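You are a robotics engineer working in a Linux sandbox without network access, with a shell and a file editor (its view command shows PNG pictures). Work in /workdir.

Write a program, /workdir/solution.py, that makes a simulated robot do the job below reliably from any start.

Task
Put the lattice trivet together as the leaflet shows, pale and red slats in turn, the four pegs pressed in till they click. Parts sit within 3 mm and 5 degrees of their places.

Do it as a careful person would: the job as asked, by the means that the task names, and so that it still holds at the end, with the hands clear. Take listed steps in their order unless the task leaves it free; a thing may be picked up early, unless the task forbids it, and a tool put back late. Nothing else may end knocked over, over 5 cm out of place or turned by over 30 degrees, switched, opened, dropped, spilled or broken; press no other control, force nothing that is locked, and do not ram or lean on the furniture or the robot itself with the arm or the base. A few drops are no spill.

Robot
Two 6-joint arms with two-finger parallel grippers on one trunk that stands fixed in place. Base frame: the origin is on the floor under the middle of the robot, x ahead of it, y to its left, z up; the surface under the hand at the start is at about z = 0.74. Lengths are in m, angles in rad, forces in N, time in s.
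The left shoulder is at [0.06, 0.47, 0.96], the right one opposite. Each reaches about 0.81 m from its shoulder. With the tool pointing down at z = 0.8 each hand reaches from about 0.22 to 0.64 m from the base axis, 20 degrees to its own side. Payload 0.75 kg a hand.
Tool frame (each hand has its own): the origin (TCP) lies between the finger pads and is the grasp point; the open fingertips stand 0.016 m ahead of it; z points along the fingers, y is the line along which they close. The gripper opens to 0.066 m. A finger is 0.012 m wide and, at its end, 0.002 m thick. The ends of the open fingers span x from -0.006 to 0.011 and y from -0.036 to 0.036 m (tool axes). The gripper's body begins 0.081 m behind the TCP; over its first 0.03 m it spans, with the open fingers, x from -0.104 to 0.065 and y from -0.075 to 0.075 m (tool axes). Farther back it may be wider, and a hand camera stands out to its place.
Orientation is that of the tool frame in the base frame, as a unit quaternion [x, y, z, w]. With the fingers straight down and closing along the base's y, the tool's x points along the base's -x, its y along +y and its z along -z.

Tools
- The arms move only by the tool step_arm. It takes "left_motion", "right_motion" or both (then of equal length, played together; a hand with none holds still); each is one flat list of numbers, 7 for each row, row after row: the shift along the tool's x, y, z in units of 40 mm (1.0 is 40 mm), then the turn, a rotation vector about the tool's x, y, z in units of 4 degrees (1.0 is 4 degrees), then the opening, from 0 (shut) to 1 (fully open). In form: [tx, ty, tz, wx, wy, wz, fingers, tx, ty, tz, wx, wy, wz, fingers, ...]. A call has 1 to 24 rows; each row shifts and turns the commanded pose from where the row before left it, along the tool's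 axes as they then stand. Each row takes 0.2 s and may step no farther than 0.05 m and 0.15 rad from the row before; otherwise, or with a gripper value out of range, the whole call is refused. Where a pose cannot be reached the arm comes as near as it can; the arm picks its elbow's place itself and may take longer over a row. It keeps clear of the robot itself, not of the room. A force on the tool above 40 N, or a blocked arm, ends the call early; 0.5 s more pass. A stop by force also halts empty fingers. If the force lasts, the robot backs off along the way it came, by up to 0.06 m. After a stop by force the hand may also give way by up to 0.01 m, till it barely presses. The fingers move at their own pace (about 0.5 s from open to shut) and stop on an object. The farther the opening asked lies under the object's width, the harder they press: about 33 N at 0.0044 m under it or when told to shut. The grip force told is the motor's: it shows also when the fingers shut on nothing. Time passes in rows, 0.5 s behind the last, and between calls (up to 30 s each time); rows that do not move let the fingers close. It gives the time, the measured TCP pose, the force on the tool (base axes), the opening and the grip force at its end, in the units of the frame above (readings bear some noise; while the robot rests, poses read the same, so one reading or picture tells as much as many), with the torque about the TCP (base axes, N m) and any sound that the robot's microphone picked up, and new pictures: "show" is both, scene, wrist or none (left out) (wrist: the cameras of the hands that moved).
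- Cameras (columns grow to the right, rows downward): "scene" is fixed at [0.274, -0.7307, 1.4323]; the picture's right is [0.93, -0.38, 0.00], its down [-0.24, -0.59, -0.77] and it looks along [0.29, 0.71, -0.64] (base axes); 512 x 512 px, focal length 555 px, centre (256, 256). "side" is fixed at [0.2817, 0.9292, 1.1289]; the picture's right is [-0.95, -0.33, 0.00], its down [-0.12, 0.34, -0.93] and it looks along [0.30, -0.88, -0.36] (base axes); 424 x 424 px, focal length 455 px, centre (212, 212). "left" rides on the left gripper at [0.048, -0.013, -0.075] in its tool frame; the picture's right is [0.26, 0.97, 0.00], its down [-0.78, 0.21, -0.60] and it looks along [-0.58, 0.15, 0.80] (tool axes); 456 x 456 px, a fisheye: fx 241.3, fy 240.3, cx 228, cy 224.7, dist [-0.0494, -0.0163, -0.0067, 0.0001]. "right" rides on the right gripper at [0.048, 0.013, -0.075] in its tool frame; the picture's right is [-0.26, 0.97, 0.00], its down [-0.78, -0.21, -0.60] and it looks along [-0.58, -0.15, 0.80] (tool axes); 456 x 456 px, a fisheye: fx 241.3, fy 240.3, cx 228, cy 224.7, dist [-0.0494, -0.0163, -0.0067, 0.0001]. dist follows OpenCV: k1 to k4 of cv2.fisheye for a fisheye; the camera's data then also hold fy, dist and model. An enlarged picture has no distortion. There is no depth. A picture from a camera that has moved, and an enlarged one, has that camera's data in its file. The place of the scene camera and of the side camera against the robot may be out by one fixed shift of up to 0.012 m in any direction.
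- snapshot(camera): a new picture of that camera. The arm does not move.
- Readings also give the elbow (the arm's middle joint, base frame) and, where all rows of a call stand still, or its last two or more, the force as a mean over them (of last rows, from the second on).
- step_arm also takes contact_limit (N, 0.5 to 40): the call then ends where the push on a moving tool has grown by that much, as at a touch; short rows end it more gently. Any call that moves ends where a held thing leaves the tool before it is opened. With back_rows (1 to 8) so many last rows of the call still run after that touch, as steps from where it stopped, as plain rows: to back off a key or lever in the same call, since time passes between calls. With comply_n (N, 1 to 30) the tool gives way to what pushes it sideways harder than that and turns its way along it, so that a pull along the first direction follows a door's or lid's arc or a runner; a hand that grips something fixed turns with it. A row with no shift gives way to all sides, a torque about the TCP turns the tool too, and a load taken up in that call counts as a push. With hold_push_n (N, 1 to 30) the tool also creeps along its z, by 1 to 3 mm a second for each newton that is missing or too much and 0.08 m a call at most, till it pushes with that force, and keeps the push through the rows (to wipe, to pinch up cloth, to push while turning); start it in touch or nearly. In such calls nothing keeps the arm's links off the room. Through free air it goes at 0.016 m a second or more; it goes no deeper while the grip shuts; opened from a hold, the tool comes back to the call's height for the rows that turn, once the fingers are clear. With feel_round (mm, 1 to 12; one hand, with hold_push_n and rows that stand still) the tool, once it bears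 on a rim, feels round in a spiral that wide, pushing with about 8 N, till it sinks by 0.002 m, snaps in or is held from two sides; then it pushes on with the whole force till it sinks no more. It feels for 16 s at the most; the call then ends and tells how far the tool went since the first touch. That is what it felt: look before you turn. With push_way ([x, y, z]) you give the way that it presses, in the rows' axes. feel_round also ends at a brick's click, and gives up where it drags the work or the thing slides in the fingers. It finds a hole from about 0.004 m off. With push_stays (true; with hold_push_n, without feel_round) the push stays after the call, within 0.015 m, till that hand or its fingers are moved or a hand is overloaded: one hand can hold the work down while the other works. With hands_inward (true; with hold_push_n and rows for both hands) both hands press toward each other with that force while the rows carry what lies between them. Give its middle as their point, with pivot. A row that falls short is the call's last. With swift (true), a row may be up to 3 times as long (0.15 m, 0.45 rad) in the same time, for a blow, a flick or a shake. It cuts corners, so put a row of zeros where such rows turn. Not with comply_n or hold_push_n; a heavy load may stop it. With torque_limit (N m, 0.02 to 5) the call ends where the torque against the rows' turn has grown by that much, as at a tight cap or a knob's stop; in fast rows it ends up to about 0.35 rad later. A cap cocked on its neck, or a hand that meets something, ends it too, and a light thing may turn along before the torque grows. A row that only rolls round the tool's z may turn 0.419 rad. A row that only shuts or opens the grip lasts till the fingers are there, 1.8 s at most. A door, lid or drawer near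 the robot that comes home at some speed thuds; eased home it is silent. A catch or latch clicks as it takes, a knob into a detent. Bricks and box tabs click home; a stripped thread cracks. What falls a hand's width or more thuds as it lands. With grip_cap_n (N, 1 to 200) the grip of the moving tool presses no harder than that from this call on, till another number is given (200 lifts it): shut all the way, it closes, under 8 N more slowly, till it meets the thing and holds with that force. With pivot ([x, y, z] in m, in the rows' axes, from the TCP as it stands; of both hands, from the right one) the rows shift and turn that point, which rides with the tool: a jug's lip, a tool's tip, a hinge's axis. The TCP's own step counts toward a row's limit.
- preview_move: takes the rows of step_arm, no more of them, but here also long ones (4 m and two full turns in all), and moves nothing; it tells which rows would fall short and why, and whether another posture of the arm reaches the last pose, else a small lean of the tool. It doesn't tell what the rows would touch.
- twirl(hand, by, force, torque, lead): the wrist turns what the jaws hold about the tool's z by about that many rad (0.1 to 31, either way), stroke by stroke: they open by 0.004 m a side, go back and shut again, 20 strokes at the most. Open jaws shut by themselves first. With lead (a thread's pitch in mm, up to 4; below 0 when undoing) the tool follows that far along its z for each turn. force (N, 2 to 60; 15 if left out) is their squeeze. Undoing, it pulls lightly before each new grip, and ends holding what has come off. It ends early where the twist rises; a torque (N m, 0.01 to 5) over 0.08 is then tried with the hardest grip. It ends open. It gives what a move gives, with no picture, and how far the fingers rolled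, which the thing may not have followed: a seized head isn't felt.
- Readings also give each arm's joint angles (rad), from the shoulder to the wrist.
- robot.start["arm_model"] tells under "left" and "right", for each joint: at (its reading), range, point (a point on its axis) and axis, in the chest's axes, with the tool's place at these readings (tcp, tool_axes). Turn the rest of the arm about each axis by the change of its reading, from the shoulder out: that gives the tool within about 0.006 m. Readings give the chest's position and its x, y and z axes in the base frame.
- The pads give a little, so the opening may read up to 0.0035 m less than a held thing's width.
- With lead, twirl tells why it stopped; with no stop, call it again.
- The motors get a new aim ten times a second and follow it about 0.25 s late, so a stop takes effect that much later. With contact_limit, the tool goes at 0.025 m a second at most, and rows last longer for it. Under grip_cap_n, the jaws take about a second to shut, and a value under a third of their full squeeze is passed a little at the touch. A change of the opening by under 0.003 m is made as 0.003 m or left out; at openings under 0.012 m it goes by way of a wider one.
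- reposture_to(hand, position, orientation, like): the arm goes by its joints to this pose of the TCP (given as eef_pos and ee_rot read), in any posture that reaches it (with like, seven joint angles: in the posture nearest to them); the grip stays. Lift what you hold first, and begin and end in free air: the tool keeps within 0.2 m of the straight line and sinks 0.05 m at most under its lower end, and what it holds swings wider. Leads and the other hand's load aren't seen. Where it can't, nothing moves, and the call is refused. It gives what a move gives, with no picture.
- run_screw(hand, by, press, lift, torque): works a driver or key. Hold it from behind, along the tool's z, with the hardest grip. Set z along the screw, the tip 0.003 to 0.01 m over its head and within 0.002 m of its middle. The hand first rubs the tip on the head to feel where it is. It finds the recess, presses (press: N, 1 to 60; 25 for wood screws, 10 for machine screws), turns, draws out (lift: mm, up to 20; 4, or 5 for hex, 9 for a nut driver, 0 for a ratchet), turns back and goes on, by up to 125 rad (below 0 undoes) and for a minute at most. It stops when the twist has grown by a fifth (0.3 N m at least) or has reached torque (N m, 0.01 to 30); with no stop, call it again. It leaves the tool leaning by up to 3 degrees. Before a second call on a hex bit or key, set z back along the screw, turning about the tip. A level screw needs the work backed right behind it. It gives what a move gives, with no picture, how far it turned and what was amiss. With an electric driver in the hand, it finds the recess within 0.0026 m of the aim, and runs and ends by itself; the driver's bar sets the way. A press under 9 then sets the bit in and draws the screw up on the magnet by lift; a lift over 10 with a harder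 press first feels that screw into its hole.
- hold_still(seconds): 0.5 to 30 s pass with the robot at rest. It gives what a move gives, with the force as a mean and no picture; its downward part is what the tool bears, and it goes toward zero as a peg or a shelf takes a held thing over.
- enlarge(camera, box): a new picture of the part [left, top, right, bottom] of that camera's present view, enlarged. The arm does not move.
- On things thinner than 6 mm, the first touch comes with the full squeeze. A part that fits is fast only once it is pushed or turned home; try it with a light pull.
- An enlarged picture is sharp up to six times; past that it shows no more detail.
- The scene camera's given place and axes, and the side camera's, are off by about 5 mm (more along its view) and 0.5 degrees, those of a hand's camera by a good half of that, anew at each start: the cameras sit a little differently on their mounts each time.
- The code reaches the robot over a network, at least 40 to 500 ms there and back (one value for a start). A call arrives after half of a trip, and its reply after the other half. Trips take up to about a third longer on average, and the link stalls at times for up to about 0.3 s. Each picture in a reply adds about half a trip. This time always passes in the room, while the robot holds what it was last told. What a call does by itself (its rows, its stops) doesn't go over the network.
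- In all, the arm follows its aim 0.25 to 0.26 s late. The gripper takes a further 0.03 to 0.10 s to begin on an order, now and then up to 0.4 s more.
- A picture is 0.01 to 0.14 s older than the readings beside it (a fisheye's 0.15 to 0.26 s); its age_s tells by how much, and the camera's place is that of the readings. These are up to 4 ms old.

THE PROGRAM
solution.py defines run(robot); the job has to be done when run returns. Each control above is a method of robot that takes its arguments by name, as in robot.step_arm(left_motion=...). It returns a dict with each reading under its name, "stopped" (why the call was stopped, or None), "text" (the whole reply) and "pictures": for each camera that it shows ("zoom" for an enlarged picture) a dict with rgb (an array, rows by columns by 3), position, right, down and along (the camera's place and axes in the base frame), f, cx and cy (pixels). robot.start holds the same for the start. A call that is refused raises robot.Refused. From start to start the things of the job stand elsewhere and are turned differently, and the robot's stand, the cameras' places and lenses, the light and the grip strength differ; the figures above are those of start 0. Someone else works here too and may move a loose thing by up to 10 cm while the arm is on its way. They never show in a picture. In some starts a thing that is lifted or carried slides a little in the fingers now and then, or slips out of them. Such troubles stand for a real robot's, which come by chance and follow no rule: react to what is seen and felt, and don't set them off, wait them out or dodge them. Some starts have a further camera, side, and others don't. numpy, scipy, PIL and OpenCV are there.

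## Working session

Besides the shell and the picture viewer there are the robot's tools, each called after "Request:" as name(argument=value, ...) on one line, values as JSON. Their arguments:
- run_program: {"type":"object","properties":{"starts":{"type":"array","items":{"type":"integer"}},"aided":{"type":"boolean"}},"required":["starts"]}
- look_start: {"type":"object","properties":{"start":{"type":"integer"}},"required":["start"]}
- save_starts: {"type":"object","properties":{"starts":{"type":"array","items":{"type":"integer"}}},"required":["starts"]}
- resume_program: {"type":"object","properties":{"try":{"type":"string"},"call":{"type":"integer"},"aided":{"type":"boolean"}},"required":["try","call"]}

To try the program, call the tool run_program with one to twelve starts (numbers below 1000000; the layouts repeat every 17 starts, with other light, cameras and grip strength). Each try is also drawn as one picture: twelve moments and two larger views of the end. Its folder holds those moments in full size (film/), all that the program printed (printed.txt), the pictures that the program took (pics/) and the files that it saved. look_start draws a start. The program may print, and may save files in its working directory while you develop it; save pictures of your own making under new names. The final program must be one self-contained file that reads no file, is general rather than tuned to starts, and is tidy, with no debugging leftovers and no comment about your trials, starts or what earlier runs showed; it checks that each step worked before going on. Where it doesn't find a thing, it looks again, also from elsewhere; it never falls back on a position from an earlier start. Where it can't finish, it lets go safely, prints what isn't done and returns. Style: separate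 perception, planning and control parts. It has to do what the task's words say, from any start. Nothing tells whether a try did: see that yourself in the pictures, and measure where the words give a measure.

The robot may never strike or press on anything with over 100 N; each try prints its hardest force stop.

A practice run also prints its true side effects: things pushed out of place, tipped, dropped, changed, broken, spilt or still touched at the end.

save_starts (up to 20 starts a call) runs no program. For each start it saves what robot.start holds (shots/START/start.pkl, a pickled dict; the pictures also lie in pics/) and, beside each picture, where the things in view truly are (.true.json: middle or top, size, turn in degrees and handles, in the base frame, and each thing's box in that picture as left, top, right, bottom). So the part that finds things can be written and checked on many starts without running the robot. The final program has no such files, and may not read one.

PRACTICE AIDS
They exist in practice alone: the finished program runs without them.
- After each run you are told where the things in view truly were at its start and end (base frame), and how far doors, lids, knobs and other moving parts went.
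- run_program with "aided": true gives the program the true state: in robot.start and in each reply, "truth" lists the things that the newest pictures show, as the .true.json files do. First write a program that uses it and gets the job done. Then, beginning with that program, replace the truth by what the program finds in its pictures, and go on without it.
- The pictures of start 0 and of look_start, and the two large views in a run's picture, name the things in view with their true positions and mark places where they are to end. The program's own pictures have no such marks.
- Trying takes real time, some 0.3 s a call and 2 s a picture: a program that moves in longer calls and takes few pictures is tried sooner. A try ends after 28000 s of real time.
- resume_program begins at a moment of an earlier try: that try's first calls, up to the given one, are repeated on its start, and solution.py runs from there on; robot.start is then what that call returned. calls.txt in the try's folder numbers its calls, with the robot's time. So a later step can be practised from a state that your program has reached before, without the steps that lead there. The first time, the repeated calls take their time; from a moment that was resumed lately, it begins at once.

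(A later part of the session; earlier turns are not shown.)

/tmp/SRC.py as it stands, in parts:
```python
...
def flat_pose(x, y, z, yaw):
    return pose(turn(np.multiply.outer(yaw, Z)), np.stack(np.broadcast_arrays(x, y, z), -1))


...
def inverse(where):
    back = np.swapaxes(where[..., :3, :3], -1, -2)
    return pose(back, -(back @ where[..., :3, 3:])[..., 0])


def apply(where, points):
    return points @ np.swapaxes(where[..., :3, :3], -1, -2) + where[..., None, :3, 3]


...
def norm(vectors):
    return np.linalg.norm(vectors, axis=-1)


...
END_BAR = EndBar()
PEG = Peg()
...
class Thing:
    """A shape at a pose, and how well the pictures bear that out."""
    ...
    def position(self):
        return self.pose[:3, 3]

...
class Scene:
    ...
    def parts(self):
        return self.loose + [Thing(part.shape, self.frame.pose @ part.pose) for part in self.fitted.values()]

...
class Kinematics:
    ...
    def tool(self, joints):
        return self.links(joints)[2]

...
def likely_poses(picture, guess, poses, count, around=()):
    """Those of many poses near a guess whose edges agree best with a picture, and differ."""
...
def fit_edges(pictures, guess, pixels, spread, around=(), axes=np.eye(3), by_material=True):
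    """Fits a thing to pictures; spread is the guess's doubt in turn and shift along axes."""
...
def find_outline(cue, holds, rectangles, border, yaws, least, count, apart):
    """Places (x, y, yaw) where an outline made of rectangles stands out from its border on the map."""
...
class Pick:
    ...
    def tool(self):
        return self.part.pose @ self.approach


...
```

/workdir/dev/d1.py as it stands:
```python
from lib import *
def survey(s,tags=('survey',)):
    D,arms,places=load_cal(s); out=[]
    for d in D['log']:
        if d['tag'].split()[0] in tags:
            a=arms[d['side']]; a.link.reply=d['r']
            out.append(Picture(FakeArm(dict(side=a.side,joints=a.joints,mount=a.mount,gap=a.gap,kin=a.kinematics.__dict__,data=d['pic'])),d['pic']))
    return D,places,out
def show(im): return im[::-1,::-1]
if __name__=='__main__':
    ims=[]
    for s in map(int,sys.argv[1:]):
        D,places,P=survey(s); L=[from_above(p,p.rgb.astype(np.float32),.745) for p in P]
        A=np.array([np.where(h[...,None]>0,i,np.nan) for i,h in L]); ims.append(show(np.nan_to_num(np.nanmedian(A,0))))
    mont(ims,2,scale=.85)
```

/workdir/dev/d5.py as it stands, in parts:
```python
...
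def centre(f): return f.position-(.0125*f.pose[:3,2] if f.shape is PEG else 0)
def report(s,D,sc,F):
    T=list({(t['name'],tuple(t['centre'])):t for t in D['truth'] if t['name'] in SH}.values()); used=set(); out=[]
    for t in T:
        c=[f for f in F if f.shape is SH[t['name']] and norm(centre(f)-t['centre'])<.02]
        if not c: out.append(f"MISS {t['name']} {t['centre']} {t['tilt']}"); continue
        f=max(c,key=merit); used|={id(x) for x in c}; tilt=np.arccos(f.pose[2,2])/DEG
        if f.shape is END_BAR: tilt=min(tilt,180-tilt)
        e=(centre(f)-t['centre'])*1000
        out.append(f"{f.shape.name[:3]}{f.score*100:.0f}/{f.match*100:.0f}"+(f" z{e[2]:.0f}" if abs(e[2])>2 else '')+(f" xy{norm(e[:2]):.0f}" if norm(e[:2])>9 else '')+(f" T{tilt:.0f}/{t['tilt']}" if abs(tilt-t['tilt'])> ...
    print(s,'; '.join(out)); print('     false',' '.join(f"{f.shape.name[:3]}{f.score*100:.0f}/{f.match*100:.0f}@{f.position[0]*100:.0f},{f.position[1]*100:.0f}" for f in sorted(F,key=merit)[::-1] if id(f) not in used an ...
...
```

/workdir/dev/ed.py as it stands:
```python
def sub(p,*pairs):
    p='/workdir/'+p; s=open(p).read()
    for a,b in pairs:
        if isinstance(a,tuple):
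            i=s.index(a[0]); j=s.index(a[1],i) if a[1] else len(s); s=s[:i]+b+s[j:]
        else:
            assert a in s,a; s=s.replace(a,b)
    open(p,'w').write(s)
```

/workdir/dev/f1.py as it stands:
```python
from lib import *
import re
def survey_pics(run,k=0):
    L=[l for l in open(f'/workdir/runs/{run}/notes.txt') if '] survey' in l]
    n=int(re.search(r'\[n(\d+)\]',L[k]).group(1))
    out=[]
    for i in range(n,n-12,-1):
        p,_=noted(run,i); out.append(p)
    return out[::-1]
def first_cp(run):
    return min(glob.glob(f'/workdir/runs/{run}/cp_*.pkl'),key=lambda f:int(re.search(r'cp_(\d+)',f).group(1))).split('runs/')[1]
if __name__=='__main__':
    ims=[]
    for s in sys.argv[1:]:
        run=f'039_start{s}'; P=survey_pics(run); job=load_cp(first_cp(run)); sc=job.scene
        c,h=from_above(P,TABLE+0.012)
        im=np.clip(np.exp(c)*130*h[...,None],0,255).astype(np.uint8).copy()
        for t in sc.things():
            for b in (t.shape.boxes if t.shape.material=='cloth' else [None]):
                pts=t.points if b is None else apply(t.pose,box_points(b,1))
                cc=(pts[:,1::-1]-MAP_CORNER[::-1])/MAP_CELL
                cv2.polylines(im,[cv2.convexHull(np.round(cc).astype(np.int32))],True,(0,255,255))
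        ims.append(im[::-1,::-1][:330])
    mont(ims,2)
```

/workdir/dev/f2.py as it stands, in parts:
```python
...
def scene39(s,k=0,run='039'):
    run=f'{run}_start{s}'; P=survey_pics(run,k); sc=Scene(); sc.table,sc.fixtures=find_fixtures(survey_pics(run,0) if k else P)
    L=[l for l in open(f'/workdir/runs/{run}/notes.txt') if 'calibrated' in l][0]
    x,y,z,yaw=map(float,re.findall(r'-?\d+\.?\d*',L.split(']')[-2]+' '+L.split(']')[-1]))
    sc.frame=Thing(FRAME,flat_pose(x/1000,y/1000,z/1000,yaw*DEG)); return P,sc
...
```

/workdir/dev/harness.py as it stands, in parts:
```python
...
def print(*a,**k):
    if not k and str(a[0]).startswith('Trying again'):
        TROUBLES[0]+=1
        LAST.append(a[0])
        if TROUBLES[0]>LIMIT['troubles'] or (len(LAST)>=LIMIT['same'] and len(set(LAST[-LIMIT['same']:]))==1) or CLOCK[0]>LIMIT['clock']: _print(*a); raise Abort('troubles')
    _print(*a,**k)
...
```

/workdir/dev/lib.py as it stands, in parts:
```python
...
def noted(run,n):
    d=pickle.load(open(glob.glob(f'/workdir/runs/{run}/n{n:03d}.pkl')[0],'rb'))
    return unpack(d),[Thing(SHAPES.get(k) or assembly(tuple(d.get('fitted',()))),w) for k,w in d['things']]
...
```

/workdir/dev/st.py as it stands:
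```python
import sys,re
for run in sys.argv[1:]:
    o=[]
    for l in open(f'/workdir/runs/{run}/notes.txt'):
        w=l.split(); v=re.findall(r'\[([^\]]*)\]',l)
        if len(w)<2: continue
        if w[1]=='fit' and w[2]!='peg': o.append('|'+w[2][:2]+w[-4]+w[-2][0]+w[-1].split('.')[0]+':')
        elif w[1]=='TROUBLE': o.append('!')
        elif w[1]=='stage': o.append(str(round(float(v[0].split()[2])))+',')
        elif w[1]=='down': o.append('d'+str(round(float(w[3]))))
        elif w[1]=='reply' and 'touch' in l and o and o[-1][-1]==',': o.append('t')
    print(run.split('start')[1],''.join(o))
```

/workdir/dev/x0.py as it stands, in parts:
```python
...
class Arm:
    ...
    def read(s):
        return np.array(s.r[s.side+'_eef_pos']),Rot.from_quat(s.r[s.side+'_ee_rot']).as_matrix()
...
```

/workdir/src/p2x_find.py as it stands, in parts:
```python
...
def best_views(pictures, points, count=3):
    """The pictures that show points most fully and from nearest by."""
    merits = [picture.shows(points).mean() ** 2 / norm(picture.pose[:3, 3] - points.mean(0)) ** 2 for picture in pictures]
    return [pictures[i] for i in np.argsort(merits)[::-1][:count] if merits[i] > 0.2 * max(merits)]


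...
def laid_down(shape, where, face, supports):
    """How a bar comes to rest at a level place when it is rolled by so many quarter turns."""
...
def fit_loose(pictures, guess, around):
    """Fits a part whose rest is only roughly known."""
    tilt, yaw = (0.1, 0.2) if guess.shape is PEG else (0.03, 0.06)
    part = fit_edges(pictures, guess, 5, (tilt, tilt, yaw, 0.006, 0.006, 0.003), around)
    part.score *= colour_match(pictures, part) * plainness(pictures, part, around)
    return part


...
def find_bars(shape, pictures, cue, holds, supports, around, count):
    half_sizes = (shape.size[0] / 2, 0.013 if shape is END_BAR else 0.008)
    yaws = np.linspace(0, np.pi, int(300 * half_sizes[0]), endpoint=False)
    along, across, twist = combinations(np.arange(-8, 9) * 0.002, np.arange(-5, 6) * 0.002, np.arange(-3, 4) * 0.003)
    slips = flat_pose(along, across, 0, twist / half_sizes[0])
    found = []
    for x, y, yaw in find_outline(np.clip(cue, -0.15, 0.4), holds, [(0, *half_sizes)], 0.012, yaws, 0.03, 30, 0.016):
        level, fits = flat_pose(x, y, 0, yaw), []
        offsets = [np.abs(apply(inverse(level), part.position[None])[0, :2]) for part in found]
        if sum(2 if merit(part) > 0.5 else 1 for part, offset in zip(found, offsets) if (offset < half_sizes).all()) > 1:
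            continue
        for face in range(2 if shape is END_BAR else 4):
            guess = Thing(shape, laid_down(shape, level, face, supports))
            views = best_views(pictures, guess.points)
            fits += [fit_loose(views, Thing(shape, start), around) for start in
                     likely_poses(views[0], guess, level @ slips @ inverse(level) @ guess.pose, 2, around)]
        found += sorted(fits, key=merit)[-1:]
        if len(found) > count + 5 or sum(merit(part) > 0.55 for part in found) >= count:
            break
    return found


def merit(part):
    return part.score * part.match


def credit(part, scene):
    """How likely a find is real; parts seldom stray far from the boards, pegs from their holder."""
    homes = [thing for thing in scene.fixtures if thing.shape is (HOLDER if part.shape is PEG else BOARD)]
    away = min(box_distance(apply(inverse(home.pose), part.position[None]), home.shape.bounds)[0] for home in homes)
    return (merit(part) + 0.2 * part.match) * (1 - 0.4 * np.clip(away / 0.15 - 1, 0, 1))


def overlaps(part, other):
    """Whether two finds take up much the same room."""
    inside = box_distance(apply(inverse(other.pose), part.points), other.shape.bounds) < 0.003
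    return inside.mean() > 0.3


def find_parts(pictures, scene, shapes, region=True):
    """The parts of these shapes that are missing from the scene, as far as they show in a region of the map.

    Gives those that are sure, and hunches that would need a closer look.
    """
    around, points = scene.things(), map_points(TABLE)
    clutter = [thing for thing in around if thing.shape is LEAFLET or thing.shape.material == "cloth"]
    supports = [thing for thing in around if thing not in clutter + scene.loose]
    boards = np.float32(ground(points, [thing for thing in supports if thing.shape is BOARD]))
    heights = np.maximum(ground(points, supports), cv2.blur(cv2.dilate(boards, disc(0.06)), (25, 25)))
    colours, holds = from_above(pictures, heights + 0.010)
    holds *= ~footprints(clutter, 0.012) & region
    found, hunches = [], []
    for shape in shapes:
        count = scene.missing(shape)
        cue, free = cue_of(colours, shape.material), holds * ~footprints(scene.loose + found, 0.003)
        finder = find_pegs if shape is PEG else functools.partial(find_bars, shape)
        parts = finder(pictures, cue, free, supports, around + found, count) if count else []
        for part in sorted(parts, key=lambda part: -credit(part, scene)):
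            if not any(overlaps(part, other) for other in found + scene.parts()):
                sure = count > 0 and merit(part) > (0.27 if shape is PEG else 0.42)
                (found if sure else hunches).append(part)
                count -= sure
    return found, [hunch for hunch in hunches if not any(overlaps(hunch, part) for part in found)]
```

View /workdir/pics/m.png

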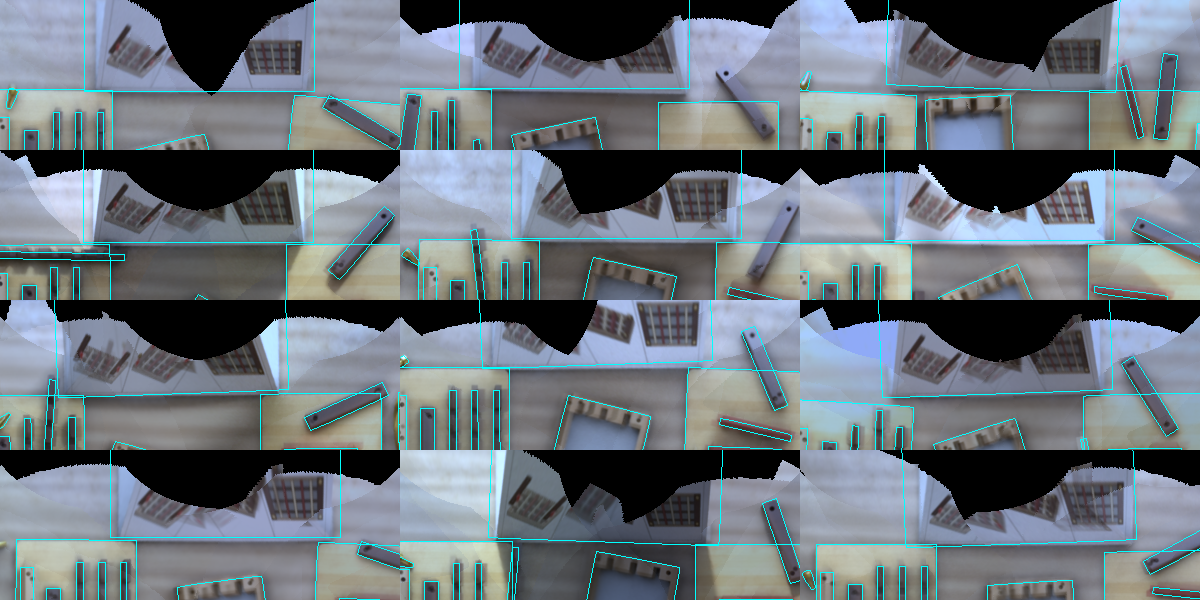

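```bash
cd /workdir/dev; python3 - <<'E'
from ed import sub
sub('src/p2x_find.py',
(('    found = []\n    for x, y, yaw in find_outline(np.clip(cue, -0.15','def merit'),'''    found, tries = [], 0
    for x, y, yaw in find_outline(np.clip(cue, -0.15, 0.4), holds, [(0, *half_sizes)], 0.012, yaws, 0.03, 30, 0.016):
        level, fits = flat_pose(x, y, 0, yaw), []
        sure = [part for part in found if merit(part) > 0.5]
        if len(sure) >= count or tries > count + 6:
            break
        if any((np.abs(apply(inverse(level), part.position[None])[0, :2]) < half_sizes).all() for part in sure):
            continue
        for face in range(2 if shape is END_BAR else 4):
            guess = Thing(shape, laid_down(shape, level, face, supports))
            views = best_views(pictures, guess.points)
            fits += [fit_loose(views, Thing(shape, start), around) for start in
                     likely_poses(views[0], guess, level @ slips @ inverse(level) @ guess.pose, 2, around)]
        found, tries = distinct(sorted(found + sorted(fits, key=merit)[-1:], key=merit, reverse=True)), tries + 1
    return found


'''),
('def find_parts(','''def distinct(parts, others=()):
    """Those of the parts that overlap neither an earlier one nor the others."""
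    kept = []
    for part in parts:
        if not any(overlaps(part, other) for other in [*others, *kept]):
            kept.append(part)
    return kept


def find_parts('''),
(('        for part in sorted(parts, key=lambda part: -credit',None),'''        parts = distinct(sorted(parts, key=lambda part: -credit(part, scene)), found + scene.parts())
        found += [part for part in parts if merit(part) > (0.27 if shape is PEG else 0.42)][:count]
        hunches += parts
    return found, [hunch for hunch in hunches if distinct([hunch], found)]


'''))
s=open('/workdir/dev/d5.py').read()
s=s.replace("report(s,D,sc,F)\n","report(s,D,sc,F); print('   H',[(h.shape.name[:3],*(h.position[:2]*1000).astype(int).tolist(),round(float(merit(h)),2),round(float(h.match),2)) for h in H])\n")
open('/workdir/dev/d5.py','w').write(s)
E
python3 d5.py 0 > /tmp/a.txt & python3 d5.py 7; wait; cat /tmp/a.txt; tail -3 d5.py | cut -c1-200
```

```text
7 run91/67; run96/68; run97/79; pal88/80; red95/80; MISS pale slat [0.378, -0.28, 0.763] 0; red80/72; pal86/82; end93/74; end96/85; peg78/70; peg78/71; peg76/65 z-2; peg60/68
     false 
   H [('pal', 547, -493, 0.31, 0.43), ('pal', 465, -500, 0.26, 0.42), ('pal', 591, 296, 0.2, 0.36), ('pal', 260, 98, 0.14, 0.34), ('pal', 695, 221, 0.08, 0.22), ('peg', 598, 316, 0.23, 0.57), ('peg', 473, 315, 0.13, 0.53), ('peg', 364, -132, 0.0, 0.79)]
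0 run94/71; run88/65; run92/69; pal87/77; red94/77; MISS pale slat [0.727, -0.32, 0.746] 90; MISS red slat [0.61, -0.308, 0.763] 0; pal86/78; end90/67 z-3; end90/81; peg90/79; peg76/65 z-3; peg67/58 z2 xy11 T83/78; MISS brass peg [0.676, 0.434, 0.747] 78
     false 
   H [('red', 609, -305, 0.3, 0.45), ('red', 641, 499, 0.07, 0.43), ('red', 618, 459, 0.06, 0.43), ('red', 581, -298, 0.06, 0.35), ('red', 379, 260, 0.0, 0.46), ('end', 611, -293, 0.09, 0.39), ('pal', 728, -316, 0.36, 0.68), ('pal', 414, 0, 0.26, 0.53), ('pal', 600, 405, 0.11, 0.44), ('pal', 340, 690, 0.18, 0.39), ('pal', 611, 42, 0.07, 0.44), ('pal', 375, 696, 0.15, 0.38), ('peg', 661, 437, 0.08, 0.62), ('peg', 639, 45, 0.09, 0.56), ('peg', 605, -291, 0.0, 0.43), ('peg', 605, -264, 0.0, 0.39), ('peg', 634, 91, 0.01, 0.3)]
if __name__=='__main__':
    for s in list(map(int,sys.argv[1:])) or S10:
        D,P,sc=scene10(s); t0=time.time(); F,H=find_parts(P,sc,KINDS); report(s,D,sc,F); print('   H',[(h.shape.name[:3],*(h.position[:2]*1000).astype(int).tolist(),round(float(merit(h)),2),round(floa
```

```bash
cd /workdir/dev; cat > f8.py <<'E'
from f2 import *
for s in map(int,sys.argv[1:]):
    run=f'039_start{s}'; P,sc=scene39(s); o=[]
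    for l in open(f'/workdir/runs/{run}/notes.txt'):
        m=re.match(r'#(\d+) \[n(\d+)\] (pick|search)',l)
        if not m: continue
        p,T=noted(run,int(m.group(2))); eye=p.arm.tool[:3,3]
        b=min(sc.fixtures[:2],key=lambda b:norm(b.position-eye))
        f=fit_edges([p],b,6,(1e-4,1e-4,.01,.003,.003,.001),[sc.fixtures[2]],by_material=False)
        o.append(f"{m.group(3)[0]}{'LR'[int(b.position[1]<0)]}{f.match*100:.0f}/{f.seen*100:.0f}"+(f"d{norm(f.position-b.position)*1000:.0f}" if norm(f.position-b.position)>.003 else ''))
    print(s,' '.join(o),flush=True)
E
python3 f8.py 1 2 4 > /tmp/a.txt & python3 f8.py 10 8 13; wait; cat /tmp/a.txt
```

```text
10 pL55/33d4 pL81/29d3 pL93/35d4 sL75/77 sL49/64d6 pL75/55d4 pR60/45 pR70/31 pR85/59 pR81/51 pR84/43 pL46/21d4 pR80/40 sL76/39 sL61/33d4 pL38/36 sL83/53d5 sL60/6 sL78/52d4 sL36/17 pL68/20 sL63/53 sL72/22d4 pL98/30 sL80/57 sL75/47d4 sL79/65d3 sL81/18d3 sL84/53d5 sL72/19d4 pL72/31d5 sL80/53d3 sL81/38d5 pL90/38d5 sL26/40 sL16/47 pL19/36 sL23/40 sL15/50 sL21/41 sL14/62 sL26/46d4 sL20/39 pL20/54 sR83/62 sR80/64 pR75/64
8 pL76/33 pL80/28 pL89/25 pR65/56d5 pR73/37d8 pR62/24 pR67/29 pR69/34 pL73/21 pR49/17 sL73/48 sL61/26 pL57/32 sL66/46 sL34/20 pL79/22 sL81/61 sL55/27 pL73/53 sL65/51 sL69/26 pL60/14 sL92/51 sL83/40 pL90/30 sL95/29 sL75/48 pL90/38
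13 pL35/30 pL73/30 pL89/34 pR85/45 pR78/50 pR79/36 pR89/64 pR80/46 pL76/19
1 pL56/32d6 pL84/36 pL88/31 pR77/60 pR65/69 pR81/48 pR85/50 pR80/51 pL85/20 pR82/61 sR81/57 sR91/58 pR90/61 sL82/49 sL64/47d4 pL67/30 sL77/56d3 sL84/24 pL79/65 sL68/51 sL83/18 pL79/26 sR0/0 sR0/0 sL73/52d3 sL88/14 pL52/41 sR81/64 sR96/25 pR94/54
2 pL37/29 pL63/28 sL82/26 sL38/45 pL53/49d3 pL81/31 pR79/43 pR60/29 pR85/54 pR89/57 pR83/32 pL83/20 pR81/49 sL78/57 sL82/20 pL85/49 sL74/66 sL56/10 pL52/29 sL71/49d6 sL81/25d6 pL70/27d5 sL64/31d6 sL50/14d5 pL38/12 sR91/61 sR85/66 pR91/32 sL78/50d7 sL61/13 pL66/29d4 sL80/43d10 sL81/22d5 pL82/59d6
4 pL55/37d5 pL47/39d8 pL28/34 pR87/29d11 pR63/59d4 pR70/40 pR80/46 pR79/37 sR83/72 sR79/67 pR83/52d3 pL91/22 pR78/33 sR77/40 sR78/66 pR75/37 sL76/40 sL90/8 pL15/30d9 sL77/20 sL53/25 pL86/29 sR0/0 sR65/42 sL73/41 sL0/0 pL36/33d7 sL71/60 sL43/21d4 pL65/46 sL69/57d3 sL67/53d5 pL55/37 sL87/56 sL60/42 pL80/34 sL79/20 sL62/42 pL85/47
```

```bash
cd /workdir; python3 dev/st.py $(cd runs; ls -d 039_start*); grep -h TROUBLE runs/039_start*/notes.txt | cut -d' ' -f3- | cut -c1-70 | sort | uniq -c | sort -rn; grep -v "reply" runs/039_start2/notes.txt | sed -n '/fit pale/,+32p' | head -60 | cut -c1-170
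```

```text
1 |ru2l1:3,2,2,d1|ru1l8:0,0,t5,|ru1l7:0,2,t5,|ru1l7:4,1,3,d4|ru0l11:-2,-3,t6,|ru0l11:1,-1,t3,d5|pa3r1:-1,-1,0,d0|pa4r1:1,1,3,d3|pa5r14:1,2,4,d5|re6r0:0,5,|re6r0:1,5,|re6r1:2,6,|re6r2:-1,0,t2,d2|re7r4:0,4,t7,|re7r4:1,1,0,d1|en8r24:2,1,d1|en9r23:!|en9r17:-4,t-1,d1!
10 |ru2l1:2,1,1,d0|ru1l5:4,0,t3,d5!|ru0l12:1,1,t4,d3|pa3r0:0,0,1,d2|pa4r2:0,1,1,d1|pa5r8:-1,-2,1,d1|re6r2:1,3,t2,d1|re7r4:2,5,|re7r4:3,3,t6,|re7r2:1,1,2,d3|en8l0:0,1,d0|en9r29:-1,0,d0!!!!!!
11 |ru2l1:3,3,2,d2|ru1l5:2,0,t4,d8|ru1l5:3,-1,1,d1|ru0l11:5,|ru0l10:4,2,t3,d5|pa5r1:1,3,t5,|pa5r2:4,4,6,|pa5r2:1,6,|pa5r2:4,6,|pa5r2:2,3,t5,!|pa5r1:1,2,t2,d3|pa4r0:4,0,t0,d0|pa3l2:-1,2,2,d2|re6r0:6,|re6r0:-1,5,|re7r0:0,1,3,d3|re6r1:0,-2,t0,d0|en8l4:-1,1,d1|en9r29:0,0,d0!!
13 |ru2l5:-1,-4,t2,d1|ru1l6:0,-2,t2,d1|ru0l12:1,2,7,|ru0l12:3,0,t2,d2|pa5r1:2,-1,1,d2|pa4r1:1,-3,-1,d0|pa3r6:5,|pa3r8:4,0,t0,d5|re7r2:3,-2,t1,d1|re6r4:5,|re6r3:5,|re6r4:6,|re6r4:2,2,t3,d3|en8r17:0,1,d2!!!
14 !|ru2l8:1,-2,1,d1|ru1l6:1,0,t5,|ru1l9:2,1,t6,|ru1l11:3,4,t14,|ru1l13:1,0,t8,|ru1l15:7,!|ru1l6:4,2,t8,|ru1l8:2,2,t10,|ru1l10:5,|ru1l11:5,|ru1l14:2,1,t10,!|ru1l11:4,0,1,d1|ru0r11:2,0,2,d2|pa4r1:1,-2,t0,d0|pa5r1:0,3,t6,|pa5r1:2,4,t6,|pa5r1:-1,1,t2,d3|pa3r2:4,6,|pa3r5:0,2,t1,d0|re7r0:1,3,t5,|re6r2:1,3,t1,d2!|re7r4:2,-1,1,d1!|en8l5:0,0,d0|en9r5:2,1,d1!!!!
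2 |ru2l1:0,-1,t0,d1|ru1l6:2,1,t4,|ru1l6:6,|ru1l7:5,|ru1l5:3,0,t6,|ru1l4:6,!|ru1l1:2,2,t3,d5|ru0l5:2,1,4,d7|pa3r1:2,5,|pa3r2:-1,2,t6,|pa3r2:0,2,t1,d3|pa4r3:2,2,t3,d4|pa5r11:1,4,t9,|pa5r10:0,3,t5,|pa5r10:1,3,3,d3|re6r2:7,|re6r2:3,4,5,|re6r1:1,2,2,d3|re7r12:0,2,1,d1|en8l11:0,1,d1|en9r35:1,t1,d1!!!
3 |ru2l0:2,0,2,d1|ru1l5:1,0,t5,|ru1l5:5,|ru1l5:4,2,t5,|ru1l6:5,|ru1l7:4,0,t8,!|ru1l1:0,0,1,d1|ru0l12:2,0,t3,d6|pa4r0:2,3,4,d5|pa3r0:1,1,t0,d0!|pa5r10:0,1,t2,d2|re7r31:2,0,0,d1|re6l0:0,0,0,d1|en8r17:-1,0,d0|en9r29:1,0,d0!!!!!!!
4 |ru2l0:0,2,t4,d8|ru2l2:1,-1,t3,d6|ru1l1:1,0,1,d1|ru0l11:1,-1,t8,|ru0l12:4,0,t4,d2|pa5r0:-1,4,1,d-1|pa4r0:0,0,t0,d1|pa3r12:2,2,4,d8|pa3r10:-3,3,t4,d6|re6r2:-3,3,t5,|re7r2:-2,1,0,d-1!|re6r5:-1,4,t6,|re6r5:-1,5,|re6r5:-2,0,1,d3|en8l0:1,1,d1!|en9r4:-1,-1,d1!!!!
5 |ru2l7:2,2,t7,|ru2l7:2,1,t7,|ru2l10:4,1,t8,|ru2l10:4,1,t8,|ru2l12:4,6,!|ru2l6:1,2,1,d1|ru1l6:2,2,t10,|ru1l6:3,0,t2,d4|ru0l11:2,3,t3,d4|pa4r1:4,4,1,d2|pa5r6:2,4,5,|pa5r6:2,5,|pa5r6:1,5,|pa5r6:3,2,t4,d5|pa3r6:5,|pa3r4:4,3,t3,d6|re7r5:2,0,t0,d3|re6r5:5,|re6r5:7,|re6r5:0,1,3,d3|en8l0:0,1,d2!|en9r29:-1,0,d2!!!!
6 |ru2l0:2,1,1,d1|ru1l7:2,-1,1,d1!|ru0r11:1,0,1,d2|pa3r0:0,0,t0,d1|pa4r1:5,|pa4r1:1,2,t4,d5|pa5r14:3,3,3,d2|re6r0:0,-1,0,d0|re7r14:4,4,6,|re7r14:2,2,5,|re7r7:2,3,t5,|re7r3:-1,3,t5,|re7r2:0,-1,t0,d0|en8l0:0,1,d1|en9r40:0,-1,d-1!
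8 |ru2l1:2,2,t12,|ru2l1:2,-1,-1,d2|ru1l1:-1,1,t4,d10|ru1l1:1,2,3,d8|ru1l2:2,0,t5,|ru1l3:2,-1,t1,d4|ru0l7:1,0,1,d3|pa3r0:-1,2,4,d4|pa4r4:0,5,|pa4r5:-3,-3,-2,d-3|pa5r24:0,1,t3,d4|re6r0:1,4,t5,|re6r0:0,3,t5,|re6r2:0,1,2,d3|re7r25:-1,1,t2,d2|en9l0:1,2,d2|en8r41:-1,0,d0!!!!
9 |ru0l5:1,1,1,d0|ru1l5:2,-1,2,d4|ru2l5:1,-2,0,d0|pa5r1:2,0,2,d2|pa4r3:6,|pa4r4:3,0,t0,d0|pa3r16:0,3,t5,|pa3r14:4,2,t4,d13|pa3r9:3,2,4,d9|pa3r9:1,1,0,d3|re7r5:2,0,1,d1|re6r23:0,3,5,|re6r23:0,0,1,d1|en8l5:1,1,d1!!!
     11 TROUBLE the peg does not go into its place 
      8 TROUBLE the fingers missed their hold 
      7 TROUBLE no end bar can be made out 
      6 TROUBLE the peg is not where it was 
      5 TROUBLE the runner does not go into its place 
      4 TROUBLE no way to hand the peg over 
      2 TROUBLE the runner is not where it was 
      2 TROUBLE the peg can't be gripped where it lies 
      2 TROUBLE the end bar is not where it was 
      1 TROUBLE the runner has left the left hand 
      1 TROUBLE the red slat lies the other way up 
      1 TROUBLE the red slat has left the right hand 
      1 TROUBLE the peg has left the left hand 
      1 TROUBLE the peg does not click in 
      1 TROUBLE the pale slat is not where it was 
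      1 TROUBLE the pale slat does not go into its place 
      1 TROUBLE the left arm was stopped on its way: stopped in row 5 (left ha
      1 TROUBLE the frame has been moved 
      1 TROUBLE the end bar has left the right hand 
      1 TROUBLE no peg can be made out 
#290  fit pale slat 3 0.001 right 1.614
#293 [n053] load 0.815 0.422 [-8.4 -1.8  1.3  0.2 -0.4  0.2] 0.011
#293 [n054] frame 0.645 0.458 [-3.3  0.3  4.1  0.6  0.4  0.5]
#294     ease [-0.3 -0.6 -1.1] [-1.1 -0.9  5.6  3.6 -4.4  4.7] [ 1  1  1 -1 -1  1]
#295     ease [ 0.1 -1.2 -1. ] [ 0.6 -0.4  3.  -4.7 -0.7  2.1] [ 1  1  1 -1 -1 -1]
#295  entry [ 4.3  3.3 -0.1  1.1 -0.5  1. ] [ 0.9 -0.5  2.9]
#297  stage [0.8 0.8 1.9] [ 5.2 12.1 -2.7]
#299  stage [1.6 0.6 5.3] [ 2.4  5.4 -1.9]
#300  fit pale slat 3 0.002 right 2.112
#303 [n055] load 0.817 0.423 [-4.6 -3.9 -1.4  0.1 -0.1  0.2] 0.011
#303 [n056] frame 0.663 0.464 [-2.7  1.4 -1.1  0.   0.1 -0. ]
#304     ease [0.3 1.3 1.2] [ 0.6  1.  -6.2 -1.   2.   2.6] [ 1  1 -1 -1 -1  1]
#305     ease [-0.9 -2.4 -4.4] [-0.4  4.5  7.1  1.8 -1.6 -0.4] [-1  1  1 -1 -1 -1]
#305  entry [-1.4 10.  -0.   2.4  0.2  4.5] [-4.4 -8.7  0.9]
#307  stage [ 2.   1.2 -0.8] [ 4.4 10.8 -4.1]
#309  stage [1.4 2.1 2.5] [ 3.7  8.6 -0.8]
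#310  stage [1.3 1.9 6. ] [ -4.1 -10.8   0. ]
#311  fit pale slat 3 0.003 right 2.524
#314 [n057] load 0.819 0.424 [-1.8 -1.9  0.6  0.1  0.  -0.1] 0.011
#314 [n058] frame 0.657 0.459 [-1.8  0.9 -1.1 -0.   0.2 -0.2]
#315     ease [-0.9 -0.8 -1.6] [ 1.2  2.6  0.8 -0.8  2.4 -1.5] [ 1  1  1 -1 -1  1]
#316     ease [ 0.1 -1.1 -0.7] [ 0.3  1.4 -0.  -3.1  3.9  2.8] [-1  1  1 -1 -1  1]
#316  entry [ 3.4  5.5  1.3  1.  -0.5  0.8] [-1.5 -3.3  2.2]
#318  stage [1.9 0.9 0.2] [ 4.4 10.7 -3.2]
#320  stage [1.4 0.8 1.5] [ 4.4  9.2 -2.3]
#321  stage [0.8 0.3 0.8] [-1.6 -2.5 -0.3]
#322 [n059] load 0.654 0.456 [ 43.6 -52.2  -5.4   1.1  -0.3   3. ] 0.011
#322  down -5.401 3.392
#332  align 0.759 0.658 [ 2.7  0.5 -2.3 -0.   0.2 -0.3]
#332  align 0.759 0.473 [ 2.9 -3.2 -0.3  0.   0.7 -1. ]
#332 [n060] seat 3 0.748 0.779 [11.8 -4.3 -2.5 -0.4 -0.5  0.1]
#332 [n061] seat 3 0.748 0.779 [11.8 -4.3 -2.5 -0.4 -0.5  0.1]
#332  == checkpoint [4, 5] clock 750 cpu 86
#342  fit pale slat 4 0.001 right 3.634
#346 [n064] load 0.834 0.380 [-9.3 16.7  8.   0.3 -0.3 -1.5] 0.011
#346 [n065] frame 0.711 0.523 [ 1.4  0.9 -0.8  0.1  0.3 -0.2]
#347     ease [-0.7 -0.8 -0.9] [-0.5  2.3 -1.7  2.6  6.1  0.4] [ 1  1  1 -1 -1 -1]
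#348     ease [-0.3 -0.4 -0.4] [ 0.1 -0.3  2.  -0.1 -0.5 -3.4] [ 1  1  1 -1 -1 -1]
#348  entry [-0.2  1.2 -3.6  0.5  0.2  0.4] [-1.2 -0.7  2.6]
#350  stage [1.2 0.7 1.5] [ 4.2  7.7 -3.2]
#352  stage [0.2 0.9 2.4] [ 5.5  9.2 -2.7]
#353  stage [-0.1  0.5  3.1] [-2.  -3.9 -0.1]
#354 [n066] load 0.834 0.383 [ 3.7 -5.8 -1.4 -0.1  0.   0.3] 0.011
#354  down 2.264 3.848
#364  align 0.734 0.589 [ 2.5 -3.3 -2.5  0.2 -0.1 -0.2]
#364  align 0.686 0.601 [ 0.6  1.7 -1.6  0.1 -0.3 -0.7]
#364 [n067] seat 4 0.749 0.731 [ 6.9 -5.6  1.7  0.  -0.3 -0.5]
#364 [n068] seat 4 0.749 0.731 [ 6.9 -5.6  1.7  0.  -0.3 -0.5]
#364  == checkpoint [5] clock 822 cpu 90
#364  PICK pale slat right [ 486.3 -227.2  764.7] 0.195 0.012 0.012 12.027 [-18.1  -0.   21.4]
#368 [n069] pick pale slat 0.908 0.674 0.603 [20.1 -5.9 -3.3 -4.4  0.4 -2.6]
#368  turned 0.612 0.567
#370     ease [-0.8  0.7 -0.7] [ 1.6  0.3  1.8  1.  -2.   0.6] [-1  1  1 -1 -1 -1]
#371  close_on [ 0.2  0.9 -0.9 -0.1  0.8  0. ] None
#372  gap 0.011
#374 [n070] load 0.810 0.372 [ -9.9 -13.1  -3.5   3.5  -0.4  -1.2] 0.011
#374  fit pale slat 5 0.008 right 11.036
#378 [n071] load 0.792 0.373 [-4.7 -4.4  4.2  0.3 -0.2  0.1] 0.011
#378 [n072] frame 0.798 0.451 [ 0.8  1.9 -2.9 -0.3  0.4 -0. ]
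#379     ease [-0.7 -1.1 -1. ] [ 1.6 -4.3 11.7 -6.2 -8.4  7.3] [ 1  1  1 -1 -1  1]
```

```bash
cd /workdir; cat > dev/sp.py <<'E'
import sys,re
for run in sys.argv[1:]:
    o=[]
    for l in open(f'/workdir/runs/{run}/notes.txt'):
        w=l.split(); v=re.findall(r'\[([^\]]*)\]',l)
        if len(w)<2: continue
        if w[1]=='fit' and w[2]=='peg': o.append('\n  peg'+w[3]+w[-2][0]+w[-1].split('.')[0]+':')
        elif w[1]=='TROUBLE' and o: o.append(' !'+' '.join(w[2:8]))
        elif w[1]=='aim': o.append(' a')
        elif w[1]=='bar': o.append(' B('+','.join(f'{float(x):.1f}' for x in v[0].split())+')')
        elif w[1] in('frame','probe') and o and len(v)>=2 and v[0][0]!='n': o.append(' f('+','.join(f'{float(x):.1f}' for x in v[0].split())+')')
        elif w[1]=='touch': o.append(' T'+v[0].split()[2])
        elif w[1]=='reply' and 'snap' in l and o: o.append(' CLICK')
        elif len(w)>3 and w[2]=='seat' and w[3] in('8','9'):
            t=[float(x) for x in v[-1].split()]; x=f' S{w[3]}({t[3]:.1f},{t[4]:.1f},y{t[2]*.068:.1f})'
            if not o or o[-1]!=x: o.append(x)
    print(run.split('start')[1],''.join(o))
E
python3 dev/sp.py $(cd runs; ls -d 039_start{1,2,3,4,5,6,8,10,11,14}) | cut -c1-330
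```

```text
1  S8(0.6,-0.1,y-0.0) !the end bar has left the S9(0.7,0.8,y0.5)
  peg11l59: a B(-1.0,0.5,-5.0) f(-0.2,0.1,3.6) f(-0.2,0.2,2.9) T11.3 CLICK S8(0.8,-0.3,y0.1)
  peg13l60: a a B(-1.3,1.0,-8.5) f(0.6,0.1,3.4) f(0.1,-0.4,2.9) T13.8 CLICK S9(-0.0,0.2,y0.1)
  peg10r6: a B(0.1,-0.8,-3.6) f(0.6,-0.0,2.0) T10.4 CLICK
  peg12r168: !the peg does not go into
  peg12l46: a a B(-1.3,1.4,-9.5) f(-0.4,0.6,2.0) T11.5 CLICK
10  S8(-3.0,-2.3,y0.0) S9(0.2,-0.7,y0.1)
  peg11l58: a a B(1.1,-0.6,-6.3) f(-0.0,-0.6,1.1) T12.1 CLICK S8(-0.0,-1.1,y1.7)
  peg10r6: a a B(-0.4,0.2,-5.9) f(0.6,0.1,3.2) f(0.6,0.1,1.8) T12.4 CLICK
  peg13r42: a B(-1.3,-0.6,-7.1) f(1.7,2.7,7.7) f(1.9,2.6,6.1) f(1.3,2.2,4.8) a a B(-0.3,-0.8,-6.0) f(1.3,0.3,6.9) f(2.1,1.6,6.5) f(2.6,2.4,6.0) a a B(0.0,-0.2,-6.1) f(0.2,-0.5,7.1) f(0.7,0.3,4.6) f(0.3,-0.3,4.3)
  peg12r38: a B(1.3,0.3,-5.2) f(1.5,-0.1,5.4) f(1.3,-0.5,4.7) f(1.3,-0.3,2.8) T11.8 CLICK S9(0.3,-0.7,y0.3) !the peg can't be gripped where !the peg can't be gripped where
  peg13l59: a B(1.0,-0.2,-5.7) f(1.2,-2.5,6.9) f(1.8,-3.5,6.5) f(1.2,-3.1,6.0) a B(1.0,0.1,-5.2) f(1.3,-1.8,6.4) f(1.9,-4.0,5.9) f(1.9,-4.0,5.6) a a B(-0.2,0.2,-6.0) f(1.4,-2.2,6.8) f(0.9,-2.2,6.4) f(0.4,-1.3,6.2)
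  peg13l78: !the peg does not go into
  peg13l48: a B(1.4,-1.9,-1.4) a B(0.1,-0.2,-4.3) f(1.7,-0.5,7.2) f(2.0,-0.5,6.5) f(2.9,-1.0,5.0) a a B(-0.1,-0.8,-5.5) f(2.7,-0.9,6.2) f(1.7,-0.3,4.3) f(2.2,-0.5,4.0)
  peg13l50: !the left arm was stopped on !the fingers missed their hold
  peg13r42: !the frame has been moved
  peg13l6: a a B(0.1,0.0,-5.1) f(1.5,0.2,2.3) T14. CLICK
11  S8(-1.7,0.1,y0.3) S9(-1.9,-0.2,y-0.2)
  peg11l26: a a a a B(-1.5,0.5,-7.0) f(0.1,-0.7,2.9) T11.6 CLICK S8(0.4,0.3,y0.4)
  peg13l46: a B(0.1,-0.5,-4.0) f(1.0,-1.0,7.0) f(2.1,-1.5,6.9) f(2.0,-1.3,6.8) a a a B(-0.5,0.4,-7.5) f(-0.5,-1.6,2.4) T12.4 CLICK S9(-1.5,-0.6,y-0.2) !no way to hand the peg
  peg10l57: a B(0.7,-1.4,-1.3) a a B(0.3,0.6,-3.0) f(-0.2,1.3,3.5) f(-0.5,0.9,2.7) T10.9 CLICK
  peg12l56: a B(-0.3,1.1,-6.8) f(1.0,-1.2,7.0) f(2.1,-1.9,7.4) f(2.6,-1.7,7.4) a a B(0.7,-1.8,-0.8) a B(0.6,-0.6,-5.8) f(1.6,-2.6,7.7) f(1.5,-2.0,8.2) f(2.1,-3.1,7.0)
  peg12l64: !the peg does not go into
  peg12l55: a B(1.7,-1.9,-0.1) a a B(0.2,-0.1,-5.0) f(0.8,-1.7,7.2) f(1.5,-2.2,6.6) f(2.5,-2.6,7.2) a B(-1.5,-0.7,-6.7) f(-0.2,-2.7,7.1) f(0.3,-2.9,7.1) f(-0.2,-2.4,4.6)
  peg12l57: a B(0.2,0.6,-7.2) f(0.7,-2.2,6.9) f(0.9,-1.9,3.1) f(0.7,-1.9,2.7)
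14  S8(-0.7,-0.5,y-0.0) S9(0.1,-0.7,y0.2)
  peg11l58: a a B(-0.2,0.1,-5.2) f(-0.1,-0.2,2.0) T11.1 CLICK S8(-0.3,0.2,y0.8)
  peg10l40: a B(0.5,-0.1,-4.1) f(-0.1,0.1,3.1) f(-0.2,-0.4,2.2) T11.4 CLICK
  peg12r25: a B(-1.2,-0.8,-5.5) f(-0.1,0.0,-0.9) T7.8 T8.2 !the peg does not click in !the peg is not where it !the fingers missed their hold !no way to hand the peg
2  S8(-1.1,-1.9,y1.0) S9(-0.1,-1.6,y0.2)
  peg11l61: a a B(0.2,-0.9,-5.5) f(0.3,-0.3,1.8) T11.3 CLICK S8(0.3,-2.3,y2.0) S8(0.4,-2.1,y1.7) !the peg has left the left
  peg10r18: a B(2.5,3.6,-0.1) a B(-1.8,-0.0,-5.5) f(-1.2,-1.0,2.0) T11.6 CLICK
  peg12r28: a B(-0.6,1.6,-2.6) a B(-1.8,-1.9,-6.9) f(1.9,-0.1,7.1) f(2.8,-0.6,7.2) f(3.9,-0.3,7.5) a B(0.8,1.6,-3.3) f(2.5,0.6,7.2) f(3.2,1.3,7.2) f(3.7,1.5,7.0)
  peg12r41: a a B(0.2,0.5,-4.7) f(2.1,1.8,7.7) f(2.8,2.8,7.1) f(2.3,2.5,7.2) a a B(1.9,1.3,-0.5) a a B(-0.4,-0.1,-5.5) f(1.3,0.5,7.8) f(1.3,0.8,7.4) f(1.5,0.6,6.9) !the peg does not go into
  peg12r43: a a B(-2.4,-1.6,-9.8) f(-0.4,-0.7,3.5) f(1.4,0.3,1.9) T12.2 CLICK S9(0.6,-0.2,y-0.8) !the fingers missed their hold
  peg13l3: a B(-1.1,0.8,-7.9) f(0.0,-0.5,3.6) f(-0.4,-0.9,2.4) T14.6 CLICK
3  S8(-0.8,-1.6,y0.2) S9(1.8,-0.5,y0.0) !no way to hand the peg
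  peg11l49: a
  peg11l31: !the peg does not go into
  peg11l59: a B(1.0,-0.4,-4.8) f(1.3,-1.0,2.5) T11.3 CLICK S8(0.9,-0.6,y0.4)
  peg12r6: a B(0.3,0.1,-5.0) f(1.7,1.8,5.2) f(1.5,1.5,5.5) f(1.3,1.6,5.0) a a B(0.2,-0.7,-6.7) f(1.0,1.3,3.9) f(1.3,1.3,2.8) T14.2 CLICK S9(0.1,-0.4,y-0.4)
  peg10l2: a B(1.4,-3.0,-0.0) a B(0.9,-2.2,-1.7) a B(0.5,-0.2,-6.1) f(1.3,-0.3,3.0) f(2.3,-1.6,2.0) T11. CLICK !no peg can be made out !the peg is not where it !the peg is not where it !the fingers missed their hold !the peg is not where it
4  S8(0.3,-1.1,y0.5) !the end bar is not where S9(0.1,0.5,y0.1)
  peg11l59: a B(0.1,0.6,-5.8) f(0.7,-0.1,1.2) T11.3 CLICK S8(-0.2,-0.6,y0.9)
  peg10l58: a a B(-0.8,0.5,-5.1) f(-0.6,-0.1,2.4) T11.4 CLICK
  peg12l62: a B(0.4,1.3,-5.3) f(0.0,-0.2,5.5) f(0.7,0.1,5.0) f(0.9,0.1,3.4) a a B(0.5,-0.1,-4.0) f(1.1,-1.5,4.5) f(0.6,-0.9,3.9) f(1.3,-1.3,3.1) a a B(-0.3,1.0,-6.4) f(0.3,-0.2,4.7) f(0.7,-0.2,2.3) T12.3 CLICK S9(-0.5,-0.0,y0.4) !the peg is not where it
  peg13l56: a a B(-0.9,1.2,-6.4) f(-0.1,-0.3,5.8) f(-0.1,-1.7,4.2) f(-0.1,-1.7,3.8) a a B(-1.2,-0.5,-6.1) f(-0.1,-2.9,6.9) f(-0.5,-2.5,6.6) f(-0.6,-3.0,6.5) a a B(-0.4,1.2,-6.2) f(1.6,0.1,11.5) f(1.9,-1.3,11.9) f(2.7,-1.9,12.0)
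  peg13l76: !the peg does not go into
  peg13l44: a a B(0.8,-0.6,-6.7) f(0.7,-1.7,5.3) f(1.7,-3.8,5.1) f(1.4,-2.5,5.5) a a B(-0.3,-0.5,-2.7) a a B(-0.9,0.9,-10.3) f(-0.5,-0.8,5.1) f(0.3,-2.4,5.3) f(0.4,-3.0,5.2)
  peg13l45: a a a B(-0.8,-0.1,-6.7) f(0.4,-2.4,5.3) f(1.0,-3.6,5.9) f(-0.3,-2.3,5.6) a a a B(0.7,-1.9,3.0) a a B(1.3,-2.8,3.2) !the peg does not go into
  peg13l58: a a a
  peg13l58: a a B(3.1,-1.8,-0.3) a !the peg does not go into
5  S8(-0.8,0.3,y-0.3) !no end bar can be made S9(-4.0,0.6,y-0.2) S9(-3.9,0.6,y-0.2) !the peg is not where it
  peg13l56: a B(-0.4,-0.4,-6.0) f(0.2,-1.4,5.1) f(0.5,-2.1,2.9) T13. CLICK S9(-1.3,-0.1,y0.0) !the fingers missed their hold !the fingers missed their hold !the fingers missed their hold
6  S8(-0.7,-0.8,y0.4) S9(-0.3,-0.1,y0.3)
  peg11l61: a B(0.7,-0.2,-5.9) f(1.2,-0.1,1.7) T10.5 CLICK S8(-0.3,-1.0,y1.3)
  peg12r6: a B(0.2,-0.9,-4.2) f(-0.5,0.6,4.8) f(0.7,1.1,4.2) f(1.0,1.7,3.8) a a B(3.2,2.3,0.1) a a B(1.3,0.7,-1.6)
  peg12r12: a a B(-0.6,-0.1,-5.0) f(0.6,1.6,6.7) f(0.1,1.1,3.7) f(0.3,1.2,2.9) T12.4 CLICK S9(1.5,-0.5,y-0.3) !no way to hand the peg
  peg10l54: a a B(0.6,-0.4,-5.4) f(1.8,0.0,3.2) f(1.6,-0.1,1.9) T10.9 CLICK
  peg13l17: a B(1.4,0.3,-7.4) f(3.1,-0.8,5.3) f(2.0,-0.7,1.9) T12.6 CLICK
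8  S9(0.2,0.1,y0.8) S8(1.1,-0.5,y-0.4)
  peg12l49: a B(-0.8,-0.0,-5.1) f(-0.2,0.6,2.4) T10.3 CLICK S9(1.1,0.4,y0.4) !the fingers missed their hold
  peg13l54: a a B(-1.4,2.6,-6.5) f(0.0,0.0,3.0) T11.6 CLICK
  peg10l36: a a B(0.9,-1.5,3.0) a a B(0.6,-0.3,1.3) a a B(1.2,-3.0,3.2)
  peg10l35: a a B(2.6,-1.2,2.9) a a a a B(2.3,-2.9,3.2) a a a a B(1.1,-2.0,3.7) !the peg does not go into
  peg10l37: a a B(-0.6,0.3,-7.3) f(0.5,-2.9,4.7) f(1.4,-2.1,4.8) f(2.0,-1.6,4.8) a a B(-0.7,0.8,-7.9) f(-0.2,-2.2,4.7) f(1.8,-2.6,6.5) f(1.6,-3.3,5.9) a B(1.7,-2.9,2.4)
  peg10l43: a a a B(-0.8,-0.0,-5.5) f(1.6,-1.0,5.1) f(3.5,-1.3,5.2) f(1.7,-2.7,5.1) a B(1.3,-1.3,2.7) a a B(0.5,0.2,-4.9) f(-0.1,-1.4,5.2) f(1.4,-2.0,5.1) f(2.3,-0.3,5.4) !the peg does not go into
  peg10l48:
  peg10l48: a a !the peg does not go into
```

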